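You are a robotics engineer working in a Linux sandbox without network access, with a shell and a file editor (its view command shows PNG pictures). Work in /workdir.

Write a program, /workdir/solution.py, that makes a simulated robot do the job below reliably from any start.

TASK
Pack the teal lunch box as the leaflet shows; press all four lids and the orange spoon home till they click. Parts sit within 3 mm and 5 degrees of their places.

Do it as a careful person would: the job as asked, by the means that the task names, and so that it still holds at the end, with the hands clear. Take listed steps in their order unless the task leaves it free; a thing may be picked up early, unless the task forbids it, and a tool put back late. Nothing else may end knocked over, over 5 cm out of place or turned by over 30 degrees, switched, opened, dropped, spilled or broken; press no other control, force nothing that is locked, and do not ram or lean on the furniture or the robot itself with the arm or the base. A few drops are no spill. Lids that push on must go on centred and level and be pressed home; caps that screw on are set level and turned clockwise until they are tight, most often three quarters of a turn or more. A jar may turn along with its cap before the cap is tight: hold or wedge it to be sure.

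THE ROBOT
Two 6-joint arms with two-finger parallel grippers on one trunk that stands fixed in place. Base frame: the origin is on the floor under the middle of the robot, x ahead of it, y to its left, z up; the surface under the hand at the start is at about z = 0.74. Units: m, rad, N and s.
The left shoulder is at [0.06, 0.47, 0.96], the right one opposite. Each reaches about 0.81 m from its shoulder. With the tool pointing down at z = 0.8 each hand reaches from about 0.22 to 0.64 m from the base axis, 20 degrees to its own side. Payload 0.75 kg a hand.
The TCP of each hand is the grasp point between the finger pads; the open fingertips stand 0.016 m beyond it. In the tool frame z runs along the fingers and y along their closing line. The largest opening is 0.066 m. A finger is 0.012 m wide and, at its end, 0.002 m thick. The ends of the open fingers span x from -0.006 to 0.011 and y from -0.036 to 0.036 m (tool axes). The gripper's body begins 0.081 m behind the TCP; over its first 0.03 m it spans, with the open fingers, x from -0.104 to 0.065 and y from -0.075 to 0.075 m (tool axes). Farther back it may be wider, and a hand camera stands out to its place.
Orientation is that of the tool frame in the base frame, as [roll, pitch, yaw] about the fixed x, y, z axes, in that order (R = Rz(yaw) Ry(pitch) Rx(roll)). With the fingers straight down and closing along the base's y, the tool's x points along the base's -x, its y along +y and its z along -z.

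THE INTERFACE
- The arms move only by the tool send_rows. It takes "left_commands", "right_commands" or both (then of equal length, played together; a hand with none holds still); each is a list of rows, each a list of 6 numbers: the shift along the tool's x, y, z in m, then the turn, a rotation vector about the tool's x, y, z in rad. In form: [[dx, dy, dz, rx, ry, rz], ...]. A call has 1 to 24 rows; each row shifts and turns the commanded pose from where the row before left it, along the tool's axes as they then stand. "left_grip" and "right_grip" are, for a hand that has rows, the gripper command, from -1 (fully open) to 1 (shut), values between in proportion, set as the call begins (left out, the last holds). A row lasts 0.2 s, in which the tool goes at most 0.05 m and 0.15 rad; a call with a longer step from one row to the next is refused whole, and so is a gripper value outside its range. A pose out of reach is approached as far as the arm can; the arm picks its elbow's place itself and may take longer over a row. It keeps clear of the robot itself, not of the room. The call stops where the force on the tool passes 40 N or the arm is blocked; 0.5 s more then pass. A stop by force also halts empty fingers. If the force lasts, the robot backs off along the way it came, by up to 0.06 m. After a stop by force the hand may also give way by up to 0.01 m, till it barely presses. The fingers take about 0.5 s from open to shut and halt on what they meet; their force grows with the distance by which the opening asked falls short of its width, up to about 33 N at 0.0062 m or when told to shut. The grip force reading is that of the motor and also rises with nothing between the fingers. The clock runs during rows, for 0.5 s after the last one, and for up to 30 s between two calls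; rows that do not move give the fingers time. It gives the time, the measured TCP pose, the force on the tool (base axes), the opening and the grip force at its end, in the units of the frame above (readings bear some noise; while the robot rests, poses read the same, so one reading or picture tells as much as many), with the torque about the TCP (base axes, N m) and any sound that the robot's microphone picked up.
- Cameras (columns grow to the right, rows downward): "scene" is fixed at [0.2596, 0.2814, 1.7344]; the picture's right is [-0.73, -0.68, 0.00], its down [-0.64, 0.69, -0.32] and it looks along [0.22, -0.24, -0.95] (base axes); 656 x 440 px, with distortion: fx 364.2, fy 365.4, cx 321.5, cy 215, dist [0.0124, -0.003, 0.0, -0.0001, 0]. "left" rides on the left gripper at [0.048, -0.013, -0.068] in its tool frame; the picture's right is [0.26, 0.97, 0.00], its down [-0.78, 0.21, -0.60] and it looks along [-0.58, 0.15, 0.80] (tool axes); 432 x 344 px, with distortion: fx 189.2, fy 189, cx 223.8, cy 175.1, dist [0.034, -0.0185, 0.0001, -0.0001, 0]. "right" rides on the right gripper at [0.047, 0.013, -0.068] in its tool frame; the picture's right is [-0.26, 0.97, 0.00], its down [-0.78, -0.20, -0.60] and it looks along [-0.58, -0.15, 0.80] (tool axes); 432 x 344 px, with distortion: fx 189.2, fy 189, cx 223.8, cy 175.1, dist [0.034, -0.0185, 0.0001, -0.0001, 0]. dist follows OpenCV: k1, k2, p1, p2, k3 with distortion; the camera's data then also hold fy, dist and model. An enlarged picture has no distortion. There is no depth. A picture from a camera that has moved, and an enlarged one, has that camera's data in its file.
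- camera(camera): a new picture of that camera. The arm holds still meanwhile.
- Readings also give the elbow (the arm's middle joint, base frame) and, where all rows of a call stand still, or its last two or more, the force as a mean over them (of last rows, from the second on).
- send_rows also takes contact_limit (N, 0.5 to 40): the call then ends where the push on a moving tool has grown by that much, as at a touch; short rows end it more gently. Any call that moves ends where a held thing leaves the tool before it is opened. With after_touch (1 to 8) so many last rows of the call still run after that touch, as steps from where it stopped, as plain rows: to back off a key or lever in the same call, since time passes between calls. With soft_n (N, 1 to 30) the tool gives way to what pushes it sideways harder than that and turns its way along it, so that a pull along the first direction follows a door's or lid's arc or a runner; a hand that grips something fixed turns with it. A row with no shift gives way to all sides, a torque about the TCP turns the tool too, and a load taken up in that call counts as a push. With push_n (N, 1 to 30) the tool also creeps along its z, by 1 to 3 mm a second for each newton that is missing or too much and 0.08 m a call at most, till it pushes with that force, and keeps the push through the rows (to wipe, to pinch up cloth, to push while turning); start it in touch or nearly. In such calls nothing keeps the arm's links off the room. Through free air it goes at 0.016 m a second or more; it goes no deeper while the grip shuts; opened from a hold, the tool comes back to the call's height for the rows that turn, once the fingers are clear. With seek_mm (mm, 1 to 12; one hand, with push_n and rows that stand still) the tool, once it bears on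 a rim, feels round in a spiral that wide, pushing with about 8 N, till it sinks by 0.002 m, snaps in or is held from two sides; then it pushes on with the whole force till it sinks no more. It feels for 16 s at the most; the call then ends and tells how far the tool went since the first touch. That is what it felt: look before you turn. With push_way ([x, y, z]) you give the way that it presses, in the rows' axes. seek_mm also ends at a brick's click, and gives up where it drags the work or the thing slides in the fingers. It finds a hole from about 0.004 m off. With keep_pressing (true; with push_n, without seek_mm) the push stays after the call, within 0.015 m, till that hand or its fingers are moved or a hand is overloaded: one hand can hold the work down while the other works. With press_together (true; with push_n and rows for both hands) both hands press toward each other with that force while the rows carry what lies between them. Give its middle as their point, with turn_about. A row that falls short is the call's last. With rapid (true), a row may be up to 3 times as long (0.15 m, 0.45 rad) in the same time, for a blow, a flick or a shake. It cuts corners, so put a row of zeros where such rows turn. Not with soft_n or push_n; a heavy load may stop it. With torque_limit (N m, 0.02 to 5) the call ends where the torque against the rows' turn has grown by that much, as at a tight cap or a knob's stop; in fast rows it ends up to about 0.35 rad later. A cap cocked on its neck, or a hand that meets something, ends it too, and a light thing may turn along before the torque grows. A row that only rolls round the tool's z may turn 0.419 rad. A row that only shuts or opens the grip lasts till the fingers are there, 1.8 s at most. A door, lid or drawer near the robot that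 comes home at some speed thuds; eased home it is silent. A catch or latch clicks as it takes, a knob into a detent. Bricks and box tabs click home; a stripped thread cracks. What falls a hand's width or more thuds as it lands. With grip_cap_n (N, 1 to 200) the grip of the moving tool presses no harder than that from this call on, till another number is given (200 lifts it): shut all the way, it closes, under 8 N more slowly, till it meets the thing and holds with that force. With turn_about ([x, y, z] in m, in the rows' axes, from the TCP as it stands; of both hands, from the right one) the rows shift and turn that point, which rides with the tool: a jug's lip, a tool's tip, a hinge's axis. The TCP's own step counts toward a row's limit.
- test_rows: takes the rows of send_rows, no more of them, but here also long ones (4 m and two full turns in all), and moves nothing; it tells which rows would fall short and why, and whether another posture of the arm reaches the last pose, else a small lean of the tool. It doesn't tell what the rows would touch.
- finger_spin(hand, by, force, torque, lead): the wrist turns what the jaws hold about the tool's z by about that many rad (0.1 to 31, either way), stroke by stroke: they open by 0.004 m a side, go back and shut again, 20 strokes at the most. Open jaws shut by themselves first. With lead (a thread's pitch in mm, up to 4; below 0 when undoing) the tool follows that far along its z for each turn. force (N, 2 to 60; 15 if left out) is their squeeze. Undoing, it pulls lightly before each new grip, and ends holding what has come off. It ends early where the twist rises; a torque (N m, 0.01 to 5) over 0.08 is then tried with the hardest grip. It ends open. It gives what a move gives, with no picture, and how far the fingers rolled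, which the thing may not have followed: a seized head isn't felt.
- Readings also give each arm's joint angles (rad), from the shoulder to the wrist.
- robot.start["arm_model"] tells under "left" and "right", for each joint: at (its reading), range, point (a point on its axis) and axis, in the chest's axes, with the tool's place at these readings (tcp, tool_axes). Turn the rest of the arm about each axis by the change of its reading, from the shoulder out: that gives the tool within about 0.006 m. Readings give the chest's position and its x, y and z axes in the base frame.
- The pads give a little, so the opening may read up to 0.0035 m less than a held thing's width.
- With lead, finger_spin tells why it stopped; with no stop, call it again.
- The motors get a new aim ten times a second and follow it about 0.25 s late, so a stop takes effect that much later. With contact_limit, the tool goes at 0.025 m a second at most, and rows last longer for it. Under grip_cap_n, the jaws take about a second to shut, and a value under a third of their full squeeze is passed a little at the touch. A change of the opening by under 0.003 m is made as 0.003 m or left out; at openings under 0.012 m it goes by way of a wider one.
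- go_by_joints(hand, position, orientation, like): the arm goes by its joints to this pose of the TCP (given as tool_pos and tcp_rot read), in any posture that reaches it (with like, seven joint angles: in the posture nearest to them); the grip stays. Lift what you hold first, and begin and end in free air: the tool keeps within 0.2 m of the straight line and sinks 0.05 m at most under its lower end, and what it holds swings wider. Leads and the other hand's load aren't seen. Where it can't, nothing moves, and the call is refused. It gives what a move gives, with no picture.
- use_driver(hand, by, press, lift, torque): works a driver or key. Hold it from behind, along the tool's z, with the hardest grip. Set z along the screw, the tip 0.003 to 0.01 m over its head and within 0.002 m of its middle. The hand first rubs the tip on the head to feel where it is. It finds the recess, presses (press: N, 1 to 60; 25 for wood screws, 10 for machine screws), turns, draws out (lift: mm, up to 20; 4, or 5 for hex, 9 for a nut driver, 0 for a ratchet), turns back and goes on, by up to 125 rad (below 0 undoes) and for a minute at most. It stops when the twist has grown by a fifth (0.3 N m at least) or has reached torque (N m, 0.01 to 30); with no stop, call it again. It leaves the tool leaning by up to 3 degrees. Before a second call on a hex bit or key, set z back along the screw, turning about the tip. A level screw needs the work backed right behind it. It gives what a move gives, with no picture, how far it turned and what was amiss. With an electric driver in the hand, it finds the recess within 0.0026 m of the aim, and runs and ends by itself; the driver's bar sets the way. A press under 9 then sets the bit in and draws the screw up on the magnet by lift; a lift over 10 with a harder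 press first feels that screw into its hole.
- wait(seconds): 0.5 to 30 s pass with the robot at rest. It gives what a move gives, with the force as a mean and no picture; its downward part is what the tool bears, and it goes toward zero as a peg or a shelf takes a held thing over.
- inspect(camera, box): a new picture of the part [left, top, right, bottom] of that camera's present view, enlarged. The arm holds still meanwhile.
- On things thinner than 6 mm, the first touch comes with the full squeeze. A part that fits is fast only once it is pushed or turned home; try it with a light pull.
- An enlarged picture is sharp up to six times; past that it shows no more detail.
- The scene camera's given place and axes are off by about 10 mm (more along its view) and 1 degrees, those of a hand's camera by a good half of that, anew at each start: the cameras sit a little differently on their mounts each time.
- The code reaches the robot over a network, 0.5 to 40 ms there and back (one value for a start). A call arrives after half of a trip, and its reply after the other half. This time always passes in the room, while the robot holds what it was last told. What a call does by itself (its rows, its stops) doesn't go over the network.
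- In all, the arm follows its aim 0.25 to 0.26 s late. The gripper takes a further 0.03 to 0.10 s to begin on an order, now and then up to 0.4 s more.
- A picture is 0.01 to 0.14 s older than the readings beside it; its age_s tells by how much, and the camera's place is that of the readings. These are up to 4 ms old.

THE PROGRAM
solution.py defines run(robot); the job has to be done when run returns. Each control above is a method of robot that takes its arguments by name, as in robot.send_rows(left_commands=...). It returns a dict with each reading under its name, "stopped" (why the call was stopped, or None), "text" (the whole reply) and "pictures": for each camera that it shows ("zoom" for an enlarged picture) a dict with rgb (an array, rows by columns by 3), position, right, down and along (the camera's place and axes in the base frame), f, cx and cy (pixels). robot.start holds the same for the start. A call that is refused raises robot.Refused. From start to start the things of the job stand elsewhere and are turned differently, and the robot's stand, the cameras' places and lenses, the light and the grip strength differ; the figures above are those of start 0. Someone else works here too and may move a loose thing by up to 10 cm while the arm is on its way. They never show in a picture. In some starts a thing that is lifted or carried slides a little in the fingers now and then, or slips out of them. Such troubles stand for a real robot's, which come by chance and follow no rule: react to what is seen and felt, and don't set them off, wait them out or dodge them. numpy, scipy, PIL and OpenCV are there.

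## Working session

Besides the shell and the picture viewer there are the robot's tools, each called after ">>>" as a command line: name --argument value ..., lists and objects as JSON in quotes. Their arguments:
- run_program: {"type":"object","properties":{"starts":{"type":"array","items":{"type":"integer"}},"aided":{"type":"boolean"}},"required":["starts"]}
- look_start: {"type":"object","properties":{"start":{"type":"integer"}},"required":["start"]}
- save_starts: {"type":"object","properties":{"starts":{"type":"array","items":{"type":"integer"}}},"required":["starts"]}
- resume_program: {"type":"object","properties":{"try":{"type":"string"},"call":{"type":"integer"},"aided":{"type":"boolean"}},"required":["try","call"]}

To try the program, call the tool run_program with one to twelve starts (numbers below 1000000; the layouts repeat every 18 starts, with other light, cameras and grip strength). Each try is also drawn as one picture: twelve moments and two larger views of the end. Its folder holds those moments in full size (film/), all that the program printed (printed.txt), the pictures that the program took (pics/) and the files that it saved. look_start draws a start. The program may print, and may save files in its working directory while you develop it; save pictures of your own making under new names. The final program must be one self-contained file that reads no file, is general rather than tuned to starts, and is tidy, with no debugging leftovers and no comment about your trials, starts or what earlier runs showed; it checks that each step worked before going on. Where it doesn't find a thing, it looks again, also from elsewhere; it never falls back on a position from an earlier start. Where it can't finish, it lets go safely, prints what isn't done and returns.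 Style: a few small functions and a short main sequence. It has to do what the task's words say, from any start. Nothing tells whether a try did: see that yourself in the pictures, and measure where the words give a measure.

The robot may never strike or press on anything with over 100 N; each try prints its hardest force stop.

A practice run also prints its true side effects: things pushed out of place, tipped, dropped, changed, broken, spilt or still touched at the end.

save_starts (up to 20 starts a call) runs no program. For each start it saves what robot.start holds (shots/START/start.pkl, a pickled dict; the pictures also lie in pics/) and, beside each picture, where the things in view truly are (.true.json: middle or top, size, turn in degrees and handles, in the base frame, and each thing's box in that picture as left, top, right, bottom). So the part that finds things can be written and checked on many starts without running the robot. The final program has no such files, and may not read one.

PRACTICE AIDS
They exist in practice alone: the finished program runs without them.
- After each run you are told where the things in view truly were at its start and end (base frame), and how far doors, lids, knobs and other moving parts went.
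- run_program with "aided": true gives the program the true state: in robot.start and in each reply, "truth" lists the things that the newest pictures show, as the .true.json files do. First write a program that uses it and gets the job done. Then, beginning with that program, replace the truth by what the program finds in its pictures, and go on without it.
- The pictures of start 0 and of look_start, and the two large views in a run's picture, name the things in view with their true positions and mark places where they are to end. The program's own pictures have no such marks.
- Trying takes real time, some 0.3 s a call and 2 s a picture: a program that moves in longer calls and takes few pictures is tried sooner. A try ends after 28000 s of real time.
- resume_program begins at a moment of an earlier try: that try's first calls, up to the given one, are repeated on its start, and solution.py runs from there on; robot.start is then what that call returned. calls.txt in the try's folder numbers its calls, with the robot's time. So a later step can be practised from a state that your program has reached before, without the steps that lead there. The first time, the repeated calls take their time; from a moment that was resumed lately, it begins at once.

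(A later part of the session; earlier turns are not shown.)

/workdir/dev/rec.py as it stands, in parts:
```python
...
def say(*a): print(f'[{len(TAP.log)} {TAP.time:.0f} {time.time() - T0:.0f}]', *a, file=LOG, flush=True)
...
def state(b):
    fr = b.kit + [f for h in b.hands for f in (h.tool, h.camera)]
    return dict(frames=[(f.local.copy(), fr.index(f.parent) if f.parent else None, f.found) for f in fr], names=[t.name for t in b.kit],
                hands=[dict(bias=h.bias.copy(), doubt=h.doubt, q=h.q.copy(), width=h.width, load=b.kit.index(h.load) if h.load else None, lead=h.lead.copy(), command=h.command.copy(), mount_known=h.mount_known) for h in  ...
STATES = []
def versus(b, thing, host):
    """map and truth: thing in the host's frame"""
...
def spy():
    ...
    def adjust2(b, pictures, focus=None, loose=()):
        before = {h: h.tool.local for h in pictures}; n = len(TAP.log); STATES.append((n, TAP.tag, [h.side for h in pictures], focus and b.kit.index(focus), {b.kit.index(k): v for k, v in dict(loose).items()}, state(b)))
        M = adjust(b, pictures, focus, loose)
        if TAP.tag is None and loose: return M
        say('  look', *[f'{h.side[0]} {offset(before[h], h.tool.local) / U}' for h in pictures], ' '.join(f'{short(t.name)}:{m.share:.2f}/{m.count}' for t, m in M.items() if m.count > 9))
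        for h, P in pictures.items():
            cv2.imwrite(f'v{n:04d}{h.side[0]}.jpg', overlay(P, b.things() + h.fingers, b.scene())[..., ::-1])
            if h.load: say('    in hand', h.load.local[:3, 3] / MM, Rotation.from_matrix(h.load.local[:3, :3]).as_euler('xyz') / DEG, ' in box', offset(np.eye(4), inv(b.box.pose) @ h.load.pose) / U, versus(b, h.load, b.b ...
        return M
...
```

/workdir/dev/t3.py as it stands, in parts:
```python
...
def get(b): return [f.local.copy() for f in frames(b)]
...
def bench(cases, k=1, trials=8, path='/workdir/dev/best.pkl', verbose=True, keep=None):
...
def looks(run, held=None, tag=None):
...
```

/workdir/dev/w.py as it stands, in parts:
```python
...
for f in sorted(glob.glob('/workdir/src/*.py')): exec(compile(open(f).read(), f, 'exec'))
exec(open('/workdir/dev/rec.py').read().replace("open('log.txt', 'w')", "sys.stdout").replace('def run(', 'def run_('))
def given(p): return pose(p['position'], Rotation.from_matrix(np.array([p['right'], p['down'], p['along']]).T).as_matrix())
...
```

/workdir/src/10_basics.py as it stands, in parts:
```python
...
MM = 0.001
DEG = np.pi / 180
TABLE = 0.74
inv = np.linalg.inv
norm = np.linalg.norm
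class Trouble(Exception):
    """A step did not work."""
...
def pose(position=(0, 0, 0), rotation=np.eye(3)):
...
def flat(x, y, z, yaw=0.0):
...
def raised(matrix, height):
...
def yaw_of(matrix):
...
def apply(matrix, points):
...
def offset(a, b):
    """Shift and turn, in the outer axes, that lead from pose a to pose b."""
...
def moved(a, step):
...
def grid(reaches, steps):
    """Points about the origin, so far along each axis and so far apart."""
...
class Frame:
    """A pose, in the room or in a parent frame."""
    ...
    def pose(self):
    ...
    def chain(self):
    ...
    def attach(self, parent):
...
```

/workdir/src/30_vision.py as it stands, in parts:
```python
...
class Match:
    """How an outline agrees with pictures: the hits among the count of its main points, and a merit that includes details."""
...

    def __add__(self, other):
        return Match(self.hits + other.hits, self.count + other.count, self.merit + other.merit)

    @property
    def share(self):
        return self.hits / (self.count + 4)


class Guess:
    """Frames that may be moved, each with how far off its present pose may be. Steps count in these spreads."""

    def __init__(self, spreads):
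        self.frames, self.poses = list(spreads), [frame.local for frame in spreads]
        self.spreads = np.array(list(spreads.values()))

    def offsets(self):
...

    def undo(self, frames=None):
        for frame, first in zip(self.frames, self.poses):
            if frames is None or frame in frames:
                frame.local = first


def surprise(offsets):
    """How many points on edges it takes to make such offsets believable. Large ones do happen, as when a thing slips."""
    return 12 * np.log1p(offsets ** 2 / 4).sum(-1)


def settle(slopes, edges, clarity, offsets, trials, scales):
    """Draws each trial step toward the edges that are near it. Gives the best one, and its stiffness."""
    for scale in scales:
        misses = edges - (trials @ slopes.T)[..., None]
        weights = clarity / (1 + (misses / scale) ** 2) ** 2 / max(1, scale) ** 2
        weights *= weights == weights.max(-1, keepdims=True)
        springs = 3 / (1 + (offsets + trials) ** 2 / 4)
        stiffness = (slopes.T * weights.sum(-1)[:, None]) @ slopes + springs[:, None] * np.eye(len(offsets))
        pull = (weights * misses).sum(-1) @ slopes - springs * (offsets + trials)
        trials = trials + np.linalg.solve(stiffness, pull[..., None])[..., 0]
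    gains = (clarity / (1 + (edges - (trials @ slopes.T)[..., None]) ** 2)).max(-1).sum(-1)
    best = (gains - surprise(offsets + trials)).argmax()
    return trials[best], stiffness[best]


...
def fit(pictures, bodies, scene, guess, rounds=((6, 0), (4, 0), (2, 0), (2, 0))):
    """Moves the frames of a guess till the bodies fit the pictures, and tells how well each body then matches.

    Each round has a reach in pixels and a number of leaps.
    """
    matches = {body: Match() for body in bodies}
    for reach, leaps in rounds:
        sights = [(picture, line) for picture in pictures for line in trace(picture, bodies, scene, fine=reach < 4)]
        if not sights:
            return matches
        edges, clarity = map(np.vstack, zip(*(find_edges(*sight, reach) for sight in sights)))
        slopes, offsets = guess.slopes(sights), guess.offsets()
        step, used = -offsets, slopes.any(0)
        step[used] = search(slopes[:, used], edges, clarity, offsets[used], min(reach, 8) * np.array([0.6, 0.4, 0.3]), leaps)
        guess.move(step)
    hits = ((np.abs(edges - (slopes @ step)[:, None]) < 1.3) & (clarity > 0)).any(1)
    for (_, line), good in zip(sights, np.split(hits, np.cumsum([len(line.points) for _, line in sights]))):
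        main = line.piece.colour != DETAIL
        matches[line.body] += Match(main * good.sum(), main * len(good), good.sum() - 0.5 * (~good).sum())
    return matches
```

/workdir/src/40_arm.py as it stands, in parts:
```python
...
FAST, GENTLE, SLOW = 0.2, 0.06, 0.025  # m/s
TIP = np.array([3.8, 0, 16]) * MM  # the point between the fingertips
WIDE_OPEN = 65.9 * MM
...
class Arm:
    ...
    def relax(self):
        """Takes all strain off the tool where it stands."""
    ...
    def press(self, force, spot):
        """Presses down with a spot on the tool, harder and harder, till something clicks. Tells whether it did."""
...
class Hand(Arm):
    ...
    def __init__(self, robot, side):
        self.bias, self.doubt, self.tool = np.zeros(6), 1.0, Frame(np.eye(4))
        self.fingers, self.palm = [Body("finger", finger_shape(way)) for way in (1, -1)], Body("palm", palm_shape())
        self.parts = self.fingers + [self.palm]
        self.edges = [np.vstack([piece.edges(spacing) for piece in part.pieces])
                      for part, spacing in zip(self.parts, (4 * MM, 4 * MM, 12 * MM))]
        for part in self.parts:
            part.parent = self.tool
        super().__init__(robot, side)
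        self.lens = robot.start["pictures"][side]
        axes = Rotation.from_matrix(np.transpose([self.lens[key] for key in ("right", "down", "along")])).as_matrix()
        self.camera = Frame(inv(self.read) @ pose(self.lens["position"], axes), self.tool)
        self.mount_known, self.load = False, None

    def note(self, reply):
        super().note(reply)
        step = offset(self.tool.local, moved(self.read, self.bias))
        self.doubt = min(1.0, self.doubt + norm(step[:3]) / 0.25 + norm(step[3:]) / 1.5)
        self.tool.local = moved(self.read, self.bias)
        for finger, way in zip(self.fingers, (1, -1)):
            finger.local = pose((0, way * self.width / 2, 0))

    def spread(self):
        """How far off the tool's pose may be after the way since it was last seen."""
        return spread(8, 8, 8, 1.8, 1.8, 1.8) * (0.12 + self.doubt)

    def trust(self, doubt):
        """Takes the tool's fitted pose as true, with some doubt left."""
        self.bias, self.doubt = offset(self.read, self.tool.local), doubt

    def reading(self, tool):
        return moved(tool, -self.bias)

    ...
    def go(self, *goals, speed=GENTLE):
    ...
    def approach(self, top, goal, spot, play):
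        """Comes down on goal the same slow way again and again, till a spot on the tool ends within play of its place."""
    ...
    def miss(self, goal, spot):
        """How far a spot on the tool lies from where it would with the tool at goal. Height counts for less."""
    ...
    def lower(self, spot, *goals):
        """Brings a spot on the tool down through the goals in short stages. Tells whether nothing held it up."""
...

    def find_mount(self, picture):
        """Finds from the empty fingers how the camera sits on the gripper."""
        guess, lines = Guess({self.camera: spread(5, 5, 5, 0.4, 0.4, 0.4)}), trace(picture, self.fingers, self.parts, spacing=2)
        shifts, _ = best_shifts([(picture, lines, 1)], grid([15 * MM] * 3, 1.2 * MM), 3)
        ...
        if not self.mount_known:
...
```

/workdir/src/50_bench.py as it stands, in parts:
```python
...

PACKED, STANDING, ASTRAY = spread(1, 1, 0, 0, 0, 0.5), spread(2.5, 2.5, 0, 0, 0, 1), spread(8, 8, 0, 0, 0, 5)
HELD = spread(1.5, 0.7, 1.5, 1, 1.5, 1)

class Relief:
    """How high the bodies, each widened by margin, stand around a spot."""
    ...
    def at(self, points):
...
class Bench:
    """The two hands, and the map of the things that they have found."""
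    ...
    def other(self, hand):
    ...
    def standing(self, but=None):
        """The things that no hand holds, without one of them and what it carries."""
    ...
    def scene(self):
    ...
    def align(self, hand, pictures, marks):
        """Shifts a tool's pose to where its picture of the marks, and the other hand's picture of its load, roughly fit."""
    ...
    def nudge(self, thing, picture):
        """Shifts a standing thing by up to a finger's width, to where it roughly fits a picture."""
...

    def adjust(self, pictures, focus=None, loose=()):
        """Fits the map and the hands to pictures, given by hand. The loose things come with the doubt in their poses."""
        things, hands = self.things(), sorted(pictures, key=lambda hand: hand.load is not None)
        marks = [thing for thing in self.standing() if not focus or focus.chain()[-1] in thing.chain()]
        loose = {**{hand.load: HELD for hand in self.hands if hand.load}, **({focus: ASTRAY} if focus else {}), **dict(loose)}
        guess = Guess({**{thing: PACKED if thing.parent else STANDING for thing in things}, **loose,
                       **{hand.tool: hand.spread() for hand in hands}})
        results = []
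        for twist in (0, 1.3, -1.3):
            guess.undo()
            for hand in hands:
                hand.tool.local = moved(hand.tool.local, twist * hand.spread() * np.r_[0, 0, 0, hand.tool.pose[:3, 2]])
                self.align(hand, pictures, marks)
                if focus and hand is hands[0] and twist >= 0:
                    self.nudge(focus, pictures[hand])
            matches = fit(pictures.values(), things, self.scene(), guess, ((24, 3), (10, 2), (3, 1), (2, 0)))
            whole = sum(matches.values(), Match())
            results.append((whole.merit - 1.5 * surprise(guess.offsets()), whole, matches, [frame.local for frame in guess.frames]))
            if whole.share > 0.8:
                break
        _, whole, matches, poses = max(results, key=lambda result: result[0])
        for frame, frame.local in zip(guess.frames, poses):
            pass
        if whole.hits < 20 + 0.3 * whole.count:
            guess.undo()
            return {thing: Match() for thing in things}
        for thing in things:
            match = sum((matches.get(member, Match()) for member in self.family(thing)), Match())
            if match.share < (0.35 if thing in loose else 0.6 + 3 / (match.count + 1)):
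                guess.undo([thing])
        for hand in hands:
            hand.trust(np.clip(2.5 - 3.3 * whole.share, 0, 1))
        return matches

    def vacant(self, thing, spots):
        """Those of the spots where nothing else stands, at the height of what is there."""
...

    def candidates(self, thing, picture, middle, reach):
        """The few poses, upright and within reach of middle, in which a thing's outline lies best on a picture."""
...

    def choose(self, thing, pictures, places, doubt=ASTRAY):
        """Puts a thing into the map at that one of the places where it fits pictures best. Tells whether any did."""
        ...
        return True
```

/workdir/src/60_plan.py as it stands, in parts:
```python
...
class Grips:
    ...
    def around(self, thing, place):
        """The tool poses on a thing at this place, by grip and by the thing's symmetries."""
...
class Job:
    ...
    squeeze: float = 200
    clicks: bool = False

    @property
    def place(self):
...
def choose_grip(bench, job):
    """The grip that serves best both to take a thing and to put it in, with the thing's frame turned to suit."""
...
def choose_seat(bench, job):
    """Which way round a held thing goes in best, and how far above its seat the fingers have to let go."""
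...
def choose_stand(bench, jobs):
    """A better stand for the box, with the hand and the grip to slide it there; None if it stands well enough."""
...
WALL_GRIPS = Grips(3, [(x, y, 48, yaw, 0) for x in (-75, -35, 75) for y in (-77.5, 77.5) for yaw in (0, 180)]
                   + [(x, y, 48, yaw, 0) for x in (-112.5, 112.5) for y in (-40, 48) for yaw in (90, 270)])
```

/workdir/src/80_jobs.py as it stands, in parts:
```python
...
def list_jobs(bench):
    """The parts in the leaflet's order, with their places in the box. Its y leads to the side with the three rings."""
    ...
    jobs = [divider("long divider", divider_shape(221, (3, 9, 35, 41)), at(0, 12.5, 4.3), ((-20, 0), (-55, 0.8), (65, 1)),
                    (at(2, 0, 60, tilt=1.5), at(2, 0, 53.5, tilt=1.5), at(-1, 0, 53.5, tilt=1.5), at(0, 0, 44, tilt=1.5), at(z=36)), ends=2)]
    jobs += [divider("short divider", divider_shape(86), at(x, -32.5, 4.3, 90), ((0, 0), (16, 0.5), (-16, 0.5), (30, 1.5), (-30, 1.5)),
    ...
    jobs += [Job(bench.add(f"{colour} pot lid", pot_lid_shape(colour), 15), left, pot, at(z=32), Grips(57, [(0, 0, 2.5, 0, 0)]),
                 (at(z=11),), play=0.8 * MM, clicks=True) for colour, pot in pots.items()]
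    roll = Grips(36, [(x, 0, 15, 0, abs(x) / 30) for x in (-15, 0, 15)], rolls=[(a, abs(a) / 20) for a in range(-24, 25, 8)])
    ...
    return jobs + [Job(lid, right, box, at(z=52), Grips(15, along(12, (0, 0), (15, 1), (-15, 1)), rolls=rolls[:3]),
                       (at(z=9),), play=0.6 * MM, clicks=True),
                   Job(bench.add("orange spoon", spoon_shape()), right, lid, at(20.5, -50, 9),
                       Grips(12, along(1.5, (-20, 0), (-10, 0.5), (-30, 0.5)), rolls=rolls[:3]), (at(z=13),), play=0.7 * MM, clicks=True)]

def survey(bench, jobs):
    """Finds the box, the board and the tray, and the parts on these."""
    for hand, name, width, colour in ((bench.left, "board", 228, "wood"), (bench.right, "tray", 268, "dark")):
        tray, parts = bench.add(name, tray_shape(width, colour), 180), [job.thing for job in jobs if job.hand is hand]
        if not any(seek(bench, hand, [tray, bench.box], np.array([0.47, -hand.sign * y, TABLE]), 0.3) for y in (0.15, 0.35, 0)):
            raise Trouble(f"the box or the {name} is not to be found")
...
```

View /workdir/pics/a.png

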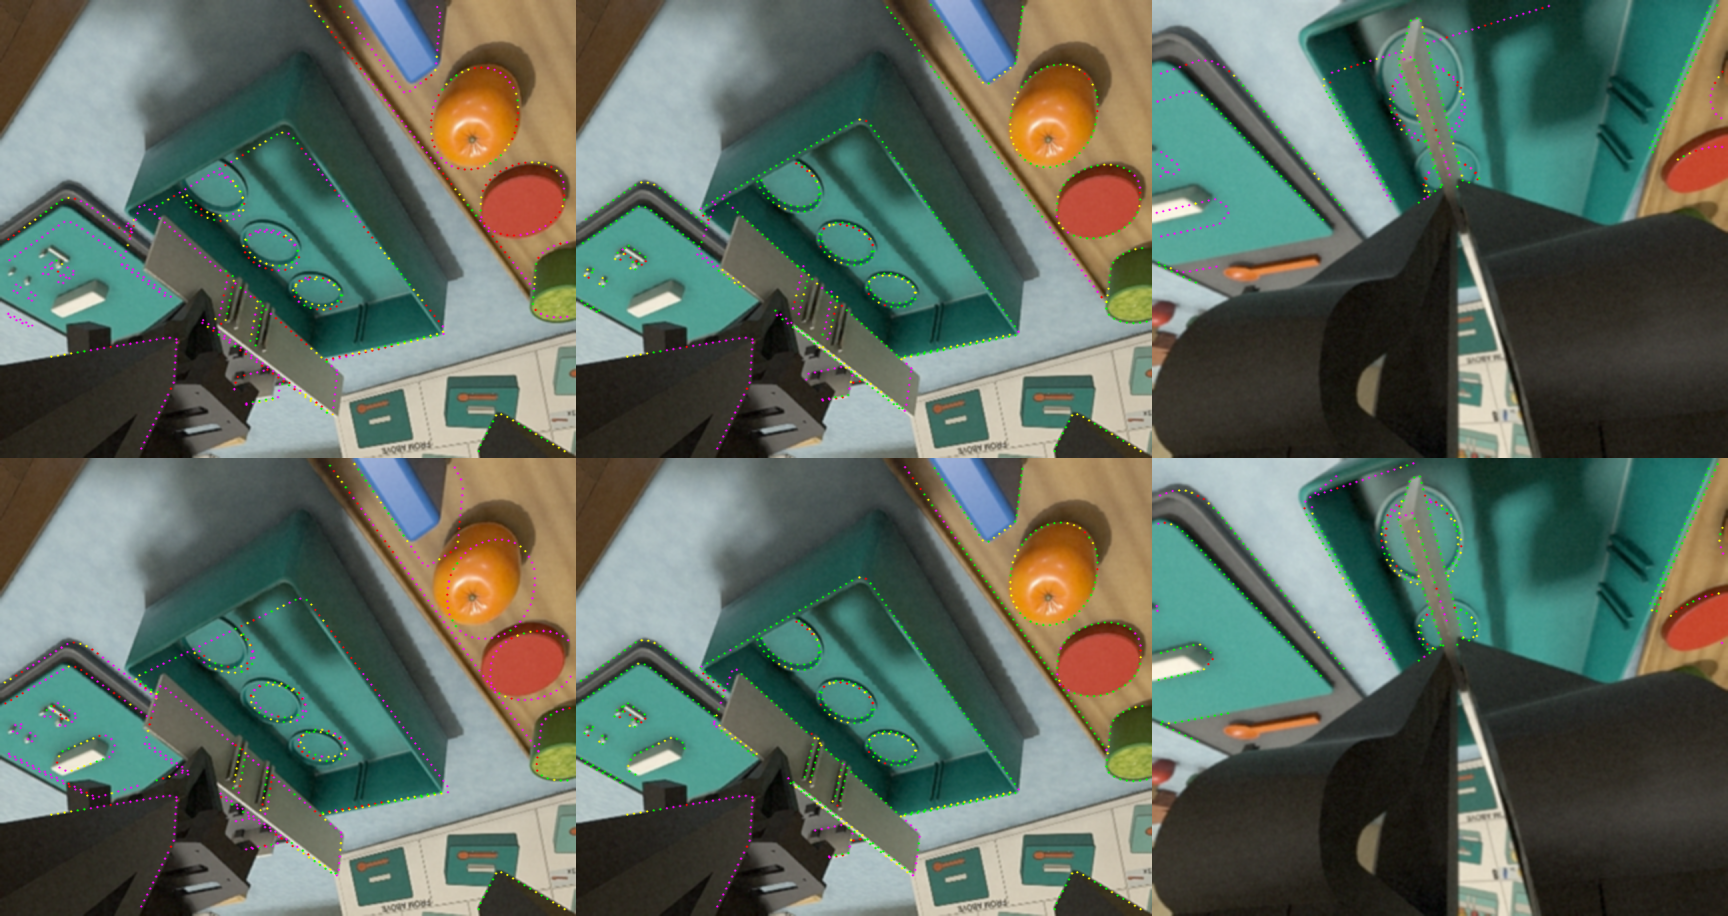

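```bash
cd /workdir; python3 - <<'EOF'
s=open('src/30_vision.py').read()
s=s.replace("springs = 3 / (1","springs = 1.5 / (1").replace("return 12 * np.log1p","return 8 * np.log1p")
s=s.replace('''    def undo(self, frames=None):
        for frame, first in zip(self.frames, self.poses):
            if frames is None or frame in frames:
                frame.local = first
''','''    def present(self):
        return [frame.local for frame in self.frames]

    def restore(self, poses):
        for frame, local in zip(self.frames, poses):
            frame.local = local

    def undo(self):
        self.restore(self.poses)
''')
s=s.replace('''        self.frames, self.poses = list(spreads), [frame.local for frame in spreads]
        self.spreads = np.array(list(spreads.values()))
''','''        self.frames, self.spreads = list(spreads), np.array(list(spreads.values()))
        self.poses = self.present()
''')
s=s.replace("fine=reach < 4","fine=reach < 6")
open('src/30_vision.py','w').write(s)

s=open('src/50_bench.py').read()
a=s.index('    def adjust'); b=s.index('    def vacant')
s=s[:a]+'''    def adjust(self, pictures, focus=None, loose=()):
        """Fits the map and the hands to pictures, given by hand. The loose things come with the doubt in their poses."""
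        things, hands = self.things(), sorted(pictures, key=lambda hand: hand.load is not None)
        marks = [thing for thing in self.standing() if not focus or focus.chain()[-1] in thing.chain()]
        loose = {**{hand.load: HELD for hand in hands if hand.load}, **({focus: ASTRAY} if focus else {}), **dict(loose)}
        guess = Guess({**{thing: PACKED if thing.parent else STANDING for thing in things}, **loose,
                       **{hand.tool: hand.spread() for hand in hands}})
        bodies, results = things + [finger for hand in hands[1:] for finger in hand.fingers], []
        for twist in (0, 1.3, -1.3):
            guess.undo()
            for hand in hands:
                hand.tool.local = moved(hand.tool.local, twist * hand.spread() * np.r_[0, 0, 0, hand.tool.pose[:3, 2]])
                self.align(hand, pictures, marks)
                if focus and hand is hands[0] and twist >= 0:
                    self.nudge(focus, pictures[hand])
            matches = fit(pictures.values(), bodies, self.scene(), guess, ((24, 3), (10, 2), (5, 1), (2, 0)))
            whole = total(matches, {*marks, *loose})
            results.append((total(matches, things).merit - 1.5 * surprise(guess.offsets()), whole, matches, guess.present()))
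            if whole.share > 0.8:
                break
        _, whole, matches, poses = max(results, key=lambda result: result[0])
        if whole.hits < 10 + 0.35 * whole.count:
            guess.undo()
            return {thing: Match() for thing in things}
        guess.restore(poses)
        for thing, before in zip(things, guess.poses):
            match = total(matches, self.family(thing))
            if match.share < (0.35 if thing in loose else 0.6 + 3 / (match.count + 1)):
                thing.local = before
        for hand in hands:
            hand.trust(np.clip(2.4 - 3.3 * whole.share, 0, 0.6))
        return matches

'''+s[b:]
a=s.index('    def choose')
s=s[:a]+'''    def choose(self, thing, pictures, places, doubt=ROUGH):
        """Puts a thing into the map at that one of the places where it fits pictures best. Tells whether any did."""
        results, family, before = [], self.family(thing), (thing.local, thing.found)
        thing.found = True
        for thing.local in places:
            guess = Guess({thing: doubt, **{hand.tool: hand.spread() for hand in pictures}})
            match = total(fit(pictures.values(), family, self.scene(), guess), family)
            if match.share > 0.55:
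                results.append((match.merit, guess.present()))
            guess.undo()
        if not results:
            thing.local, thing.found = before
            return False
        guess.restore(max(results, key=lambda result: result[0])[1])
        return True
'''
s=s.replace('''PACKED, STANDING, ASTRAY = spread(1, 1, 0, 0, 0, 0.5), spread(2.5, 2.5, 0, 0, 0, 1), spread(8, 8, 0, 0, 0, 5)
HELD = spread(1.5, 0.7, 1.5, 1, 1.5, 1)''','''PACKED, STANDING = spread(1, 1, 0, 0, 0, 0.5), spread(2.5, 2.5, 0, 0, 0, 1)
ASTRAY, ROUGH = spread(4, 4, 0, 0, 0, 3), spread(8, 8, 0, 0, 0, 5)
HELD, RELEASED = spread(1.5, 0.7, 1.5, 1, 2, 1), spread(2, 2, 2, 2, 2, 3)''')
open('src/50_bench.py','w').write(s)

s=open('src/30_vision.py').read()
s=s.replace('''    def __add__(self, other):
        return Match(self.hits + other.hits, self.count + other.count, self.merit + other.merit)

    @property
    def share(self):
        return self.hits / (self.count + 4)
''','''    def __add__(self, other):
        return Match(self.hits + other.hits, self.count + other.count, self.merit + other.merit)

    @property
    def share(self):
        return self.hits / (self.count + 4)


def total(matches, bodies):
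    return sum((matches[body] for body in bodies if body in matches), Match())
''')
open('src/30_vision.py','w').write(s)

s=open('src/40_arm.py').read()
s=s.replace("        self.bias, self.doubt, self.tool = np.zeros(6), 1.0, Frame(np.eye(4))\n","        self.memories, self.tool = [(np.eye(4), np.zeros(6), 1.0)], Frame(np.eye(4))  # readings with their bias and its doubt\n")
s=s.replace('''        step = offset(self.tool.local, moved(self.read, self.bias))
        self.doubt = min(1.0, self.doubt + norm(step[:3]) / 0.25 + norm(step[3:]) / 1.5)
        self.tool.local''','''        self.bias, self.doubt = self.recall(self.read)
        self.tool.local''')
s=s.replace('''    def spread(self):
        """How far off the tool's pose may be after the way since it was last seen."""''','''    def recall(self, tool):
        """The bias that was seen nearest to a tool pose, and the doubt in it."""
        readings, biases, doubts = map(np.array, zip(*self.memories))
        doubts += 4 * norm((readings - tool)[:, :3, 3], axis=1) + 0.5 * norm((readings - tool)[:, :3, :3], axis=(1, 2))
        return biases[doubts.argmin()], min(doubts.min(), 1)

    def spread(self):
        """How far off the tool's pose may be."""''')
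s=s.replace('''        """Takes the tool's fitted pose as true, with some doubt left."""
        self.bias, self.doubt = offset(self.read, self.tool.local), doubt''','''        """Takes the tool's fitted pose as true, with some doubt left. What was seen before counts for less."""
        self.bias, self.doubt = offset(self.read, self.tool.local), doubt
        self.memories = [(read, bias, max(old, 0.4, doubt) + 0.002) for read, bias, old in self.memories] + [(self.read, self.bias, doubt)]''')
s=s.replace("return moved(tool, -self.bias)","return moved(tool, -self.recall(moved(tool, -self.bias))[0])")
open('src/40_arm.py','w').write(s)
EOF
cat > src/70_work.py <<'EOF'


# ---------------------------------------------------------------- moving and looking

VIEWS = ((0.55, 65, 0), (0.42, 72, 25), (0.42, 55, -25), (0.45, 85, 0))  # distance, elevation and bearing


def above(bench, hand, tool, margin, gap):
    """That tool pose over the given one in which hand and load stay gap above all that is within margin of them."""
    depth = Relief(bench.standing(), tool[:3, 3], margin).depth(tool, hand.hull())
    return raised(tool, max(depth + gap, 0))


def travel(bench, hand, goal):
    """Goes to goal over the top of all things."""
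    ceiling = max([TABLE + 0.06] + [apply(thing.pose, thing.points)[:, 2].max() for thing in bench.standing() if thing.radius < 0.3])
    hull = hand.hull()
    start, end = (raised(tool, max(ceiling + 0.025 - apply(tool, hull)[:, 2].min(), 0)) for tool in (hand.tool.pose, goal))
    hand.go(start, end, goal, speed=FAST)


def snap(hands, *things):
    """Pictures by these hands; one that is far from the things takes a close-up of them."""
    points = np.vstack([apply(thing.pose, thing.points) for thing in things])
    return {hand: hand.picture(points if norm(points.mean(0) - hand.tool.pose[:3, 3]) > 0.2 else None) for hand in hands}


def watch(bench, hand):
    """Takes a hand aside, to where its camera has the box in view."""
    goal = hand.view(bench.box.pose[:3, 3] + (0, 0, 0.12), 0.39, 29)
    if norm(offset(hand.tool.pose, goal)[:3]) > 0.04:
        travel(bench, hand, goal)
        bench.adjust(snap([hand], bench.box), bench.box)


def seek(bench, hand, things, middle, reach, holders=()):
    """Looks for things around middle from one viewpoint after another. Holders gives likely places, by a thing's name."""
    if bench.box.found:
        watch(bench, bench.other(hand))
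    for view in VIEWS:
        missing = [thing for thing in things if not thing.found]
        if not missing:
            break
        travel(bench, hand, hand.view(middle, *view))
        if not hand.mount_known:
            hand.find_mount()
        pictures = {hand: hand.picture(middle + grid((reach, reach, 0), reach))}
        bench.adjust(pictures)
        for thing in missing:
            likely = [place for place in dict(holders).get(thing.name, ()) if len(bench.vacant(thing, place[None, :3, 3]))]
            if (bench.choose(thing, pictures, likely) or bench.choose(thing, pictures, bench.candidates(thing, pictures[hand], middle, reach))) and thing.radius > 0.1:
                bench.adjust(pictures, loose={thing: ROUGH})
    return all(thing.found for thing in things)


def find_again(bench, thing):
    """Looks for a thing that is not where the map has it: nearby first, then farther around."""
    thing.attach(None)
    thing.found, middle = False, thing.pose[:3, 3] * (1, 1, 0) + (0, 0, TABLE)
    hand = min(bench.hands, key=lambda hand: norm(hand.shoulder - middle) + (hand.load is not None))
    hand.grip(WIDE_OPEN)
    if not any(seek(bench, hand, [thing], middle, reach) for reach in (0.14, 0.3)):
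        raise Trouble(f"the {thing.name} is not to be found")


# ---------------------------------------------------------------- handling things

def take(bench, hand, thing, grip, grips, squeeze=200):
    """Grips a thing, after two looks from close by."""
    watch(bench, bench.other(hand))
    hand.grip(WIDE_OPEN)
    travel(bench, hand, above(bench, hand, thing.pose @ grip, 25 * MM, 25 * MM))
    for _ in range(2):
        matches = bench.adjust(snap([hand], thing), thing)
        if matches[thing].share < 0.4:
            hand.go(raised(hand.tool.pose, 0.03))
            find_again(bench, thing)
            raise Trouble(f"the {thing.name} had been moved")
        gate = above(bench, hand, thing.pose @ grip, 7 * MM, 6 * MM)
        if hand.miss(gate, TIP) > 1.5 * MM:
            hand.approach(raised(gate, 12 * MM), gate, TIP, 1.5 * MM)
    hand.grip(grips.wide)
    if not hand.lower(TIP, thing.pose @ grip):
        raise Trouble(f"the fingers met something on their way down to the {thing.name}")
    hand.grip(0, squeeze)
    if not -5 * MM < hand.width - grips.width < 4 * MM:
        raise Trouble(f"the fingers did not close on the {thing.name} as they should")


def let_go(bench, hand, grips):
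    """Opens the fingers a little, and draws them straight up till they are clear."""
    hand.relax()
    hand.grip(grips.loose)
    hand.load = None
    hand.go(above(bench, hand, hand.tool.pose, 10 * MM, 20 * MM))


def stand_box(bench, jobs):
    """Slides the box by its wall to where both hands reach their places in it, unless it stands there."""
    box, slide = bench.box, choose_stand(bench, jobs)
    if slide:
        hand, grip, stand = slide
        take(bench, hand, box, grip, WALL_GRIPS)
        box.attach(hand.tool)
        try:
            hand.go(stand @ inv(box.local))
        finally:
            box.local, box.parent = flat(*box.pose[:2, 3], TABLE, yaw_of(box.pose)), None
        let_go(bench, hand, WALL_GRIPS)
        find_again(bench, box)


def fetch(bench, job):
    """Takes a thing and lifts it clear."""
    hand, thing = job.hand, job.thing
    grip = choose_grip(bench, job)
    take(bench, hand, thing, grip, job.grips, job.squeeze)
    thing.attach(hand.tool)
    thing.local[1, 3] = inv(grip)[1, 3]
    hand.load = thing
    hand.go(raised(hand.tool.pose, 25 * MM), speed=SLOW)


def check_load(bench, job):
    """Sees how the held thing and its host lie to each other."""
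    return bench.adjust(snap(bench.hands, bench.box, job.thing), bench.box)


def aim(bench, job, tool, step, play):
    """Brings the held thing to a step from its seat, and looks whether it is there."""
    hand, spot = job.hand, job.thing.local[:3, 3]
    for _ in range(3):
        hand.approach(above(bench, hand, raised(tool(step), 12 * MM), 4 * MM, 8 * MM), tool(step), spot, play)
        check_load(bench, job)
        if hand.miss(tool(step), spot) < 1.4 * play:
            break


def deliver(bench, job):
    """Brings the held thing to its first gate, lowers it through the others on to its seat, and lets go."""
    hand, thing, gate = job.hand, job.thing, job.gates[0]
    way_round, rise = choose_seat(bench, job)

    def tool(step):
        return job.place @ step @ way_round @ inv(thing.local)

    travel(bench, hand, above(bench, hand, tool(gate), 25 * MM, 25 * MM))
    check_load(bench, job)
    for _ in range(3):
        aim(bench, job, tool, raised(gate, (above(bench, hand, tool(gate), 6 * MM, 6 * MM) - tool(gate))[2, 3]), 2.5 * MM)
        aim(bench, job, tool, gate, job.play)
        hand.lower(thing.local[:3, 3], *map(tool, job.gates[1:]), tool(pose((0, 0, rise - 1.5 * MM))))
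        check_load(bench, job)
        if (inv(job.place) @ thing.pose)[2, 3] < rise + job.stroke + 3 * MM:
            break
        hand.go(above(bench, hand, hand.tool.pose, 6 * MM, 10 * MM))
        check_load(bench, job)
    if job.stroke:
        hand.press(30, thing.local[:3, 3])
    let_go(bench, hand, job.grips)
    thing.local, thing.parent = job.seat @ way_round, job.host
    hand.grip(WIDE_OPEN)
    bench.adjust(snap(bench.hands, bench.box), bench.box, {thing: RELEASED})
EOF
python3 - <<'EOF'
s=open('/workdir/src/40_arm.py').read()
s=s.replace('''    def find_mount(self, picture):
        """Finds from the empty fingers how the camera sits on the gripper."""
''','''    def find_mount(self):
        """Finds from the empty fingers how the camera sits on the gripper."""
        picture = self.picture()
''')
open('/workdir/src/40_arm.py','w').write(s)
s=open('/workdir/src/60_plan.py').read()
s=s.replace("    clicks: bool = False\n","    stroke: float = 0  # how far it has to be pressed till it clicks\n")
open('/workdir/src/60_plan.py','w').write(s)
s=open('/workdir/src/80_jobs.py').read()
s=s.replace("(at(2, 0, 60, tilt=1.5), at(2, 0, 53.5, tilt=1.5), at(-1, 0, 53.5, tilt=1.5), at(0, 0, 44, tilt=1.5), at(z=36))",
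 "(at(-2.5, 0, 62, tilt=2.5), at(-2.5, 0, 54, tilt=2.5), at(1.5, 0, 54, tilt=2.5), at(1.5, 0, 45, tilt=2), at(z=36))")
s=s.replace("play=0.8 * MM, clicks=True","play=0.8 * MM, stroke=4 * MM").replace("play=0.6 * MM, clicks=True","play=0.6 * MM, stroke=3 * MM").replace("play=0.7 * MM, clicks=True","play=0.7 * MM, stroke=9 * MM")
s=s.replace('''    """Finds the box, the board and the tray, and the parts on these."""
''','''    """Finds the box, the board and the tray, and the parts on these."""
    for hand in bench.hands:
        hand.find_mount()
''')
s+='''        for part in parts:
            part.attach(tray)
'''
open('/workdir/src/80_jobs.py','w').write(s)
s=open('/workdir/dev/rec.py').read()
s=s.replace("dict(bias=h.bias.copy(),","dict(bias=h.bias.copy(), memories=h.memories[-1:],")
s=s.replace("if TAP.tag is None and loose: return M\n","")
s=s.replace("        \n        say('  look'","        say('  look'").replace("                say('  look'","        say('  look'")
open('/workdir/dev/rec.py','w').write(s)
EOF
sed -n 40,56p dev/rec.py
cat > dev/e9.py <<'EOF'
SUBSETS = {0: (0, 1, 2), 3: (0, 1, 2), 7: (0, 1, 2), 12: (3, 4, 6, 7), 4: (3, 5, 6, 8), 5: (9, 10, 11, 12), 15: (13, 14), 2: (13, 14)}
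def main(R):
    start = int(os.getcwd().split('start')[-1])
    b = Bench(R); jobs = list_jobs(b)
    survey(b, jobs)
    for t in b.things(): say(t.name, t.pose[:3, 3] / MM, round(yaw_of(t.pose) / DEG, 1))
    stand_box(b, jobs)
    for job in [jobs[k] for k in SUBSETS.get(start, range(15))]:
        R.tag = job.thing.name
        for attempt in range(2):
            try:
                if not job.hand.load: fetch(b, job)
                deliver(b, job)
                say('END', offset(job.seat, job.thing.local) / U, versus(b, job.thing, b.box)); break
            except Trouble as t: say('TROUBLE', t)
EOF
./mk dev/e9.py; ./p <<'EOF'
from t3 import *
os.remove('dev/best.pkl')
cases=[c for r in ('012_start3','012_start7','012_start15') for c in looks(r,True)[:3]]
bench(cases, keep=6, trials=8)
EOF
```

```text
        if not c: return None
        x = min(c, key=lambda x: norm(t.pose[:2, 3] - x['centre'][:2])); return flat(*x['centre'], x['yaw'] * DEG)
    a, h = true(thing), true(host)
    if a is None or h is None: return ''
    m = inv(h) @ a
    c = lambda t: pose((t.points.min(0) + t.points.max(0)) / 2); e = inv(host.pose @ c(host)) @ thing.pose @ c(thing)
    return f'true {m[:3, 3] / MM} yaw {yaw_of(m) / DEG:.0f} tilt {[x.get("tilt") for x in TAP.truth if x["name"] == thing.name]} map-true {(e - m)[:3, 3] / MM}'
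def spy():
    g = globals(); adjust = Bench.adjust
    def adjust2(b, pictures, focus=None, loose=()):
        before = {h: h.tool.local for h in pictures}; n = len(TAP.log); STATES.append((n, TAP.tag, [h.side for h in pictures], focus and b.kit.index(focus), {b.kit.index(k): v for k, v in dict(loose).items()}, state(b)))
        M = adjust(b, pictures, focus, loose)
        say('  look', *[f'{h.side[0]} {offset(before[h], h.tool.local) / U}' for h in pictures], ' '.join(f'{short(t.name)}:{m.share:.2f}/{m.count}' for t, m in M.items() if m.count > 9))
        for h, P in pictures.items():
            cv2.imwrite(f'v{n:04d}{h.side[0]}.jpg', overlay(P, b.things() + h.fingers, b.scene())[..., ::-1])
            if h.load: say('    in hand', h.load.local[:3, 3] / MM, Rotation.from_matrix(h.load.local[:3, :3]).as_euler('xyz') / DEG, ' in box', offset(np.eye(4), inv(b.box.pose) @ h.load.pose) / U, versus(b, h.load, b.box))
        return M
012_start3 52 tealunbox [0.5 1.3 8.1 2.7 0.8 0.3 0.6 1.1] [0.76 0.77 0.78 0.78 0.77 0.77 0.76 0.77] map-true [ 0.17 -0.36 -0.07]
012_start3 58 tealunbox [ 0.5  0.2  2.4  0.2 22.9  0.8  0.8  1.3] [0.75 0.76 0.77 0.76 0.63 0.76 0.75 0.76] map-true [ 0.38 -0.5   0.5 ]
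012_start3 64 tealunbox [1.4 0.7 0.2 0.8 1.2 2.3 1.2 0.1] [0.69 0.68 0.68 0.68 0.69 0.66 0.68 0.69] map-true [ 1.31  0.62 -0.77]
012_start7 48 tealunbox [0.4 1.3 0.4 2.5 2.7 0.3 0.5 1.2] [0.7  0.68 0.71 0.7  0.7  0.7  0.69 0.69] map-true [-1.27  0.45  0.6 ]
012_start7 54 tealunbox [0.5 0.3 0.3 0.2 0.4 0.2 0.2 0.1] [0.75 0.76 0.75 0.74 0.73 0.75 0.75 0.74] map-true [-0.83  0.36  0.92]
012_start7 60 tealunbox [0.1 0.2 0.3 0.5 0.4 0.5 0.4 0.3] [0.76 0.76 0.76 0.76 0.77 0.77 0.75 0.75] map-true [-1.38  0.44  0.42]
012_start15 47 tealunbox [1.3 6.3 4.  0.7 5.8 0.6 0.7 0.3] [0.88 0.85 0.88 0.88 0.86 0.88 0.88 0.88] map-true [-0.1  -0.53  0.34]
012_start15 53 tealunbox [0.2 1.2 0.3 0.8 0.4 0.4 0.6 0.2] [0.88 0.87 0.9  0.9  0.91 0.91 0.9  0.9 ] map-true [-0.14 -1.07  0.98]
012_start15 59 tealunbox [0.4 0.4 0.8 0.1 0.2 0.7 0.6 0.5] [0.84 0.82 0.86 0.81 0.85 0.82 0.84 0.85] map-true [ 0.54 -1.33  0.99]
>1.5: 0.139  >3: 0.069  >6: 0.042 median 0.47 cpu/each 0.53
```

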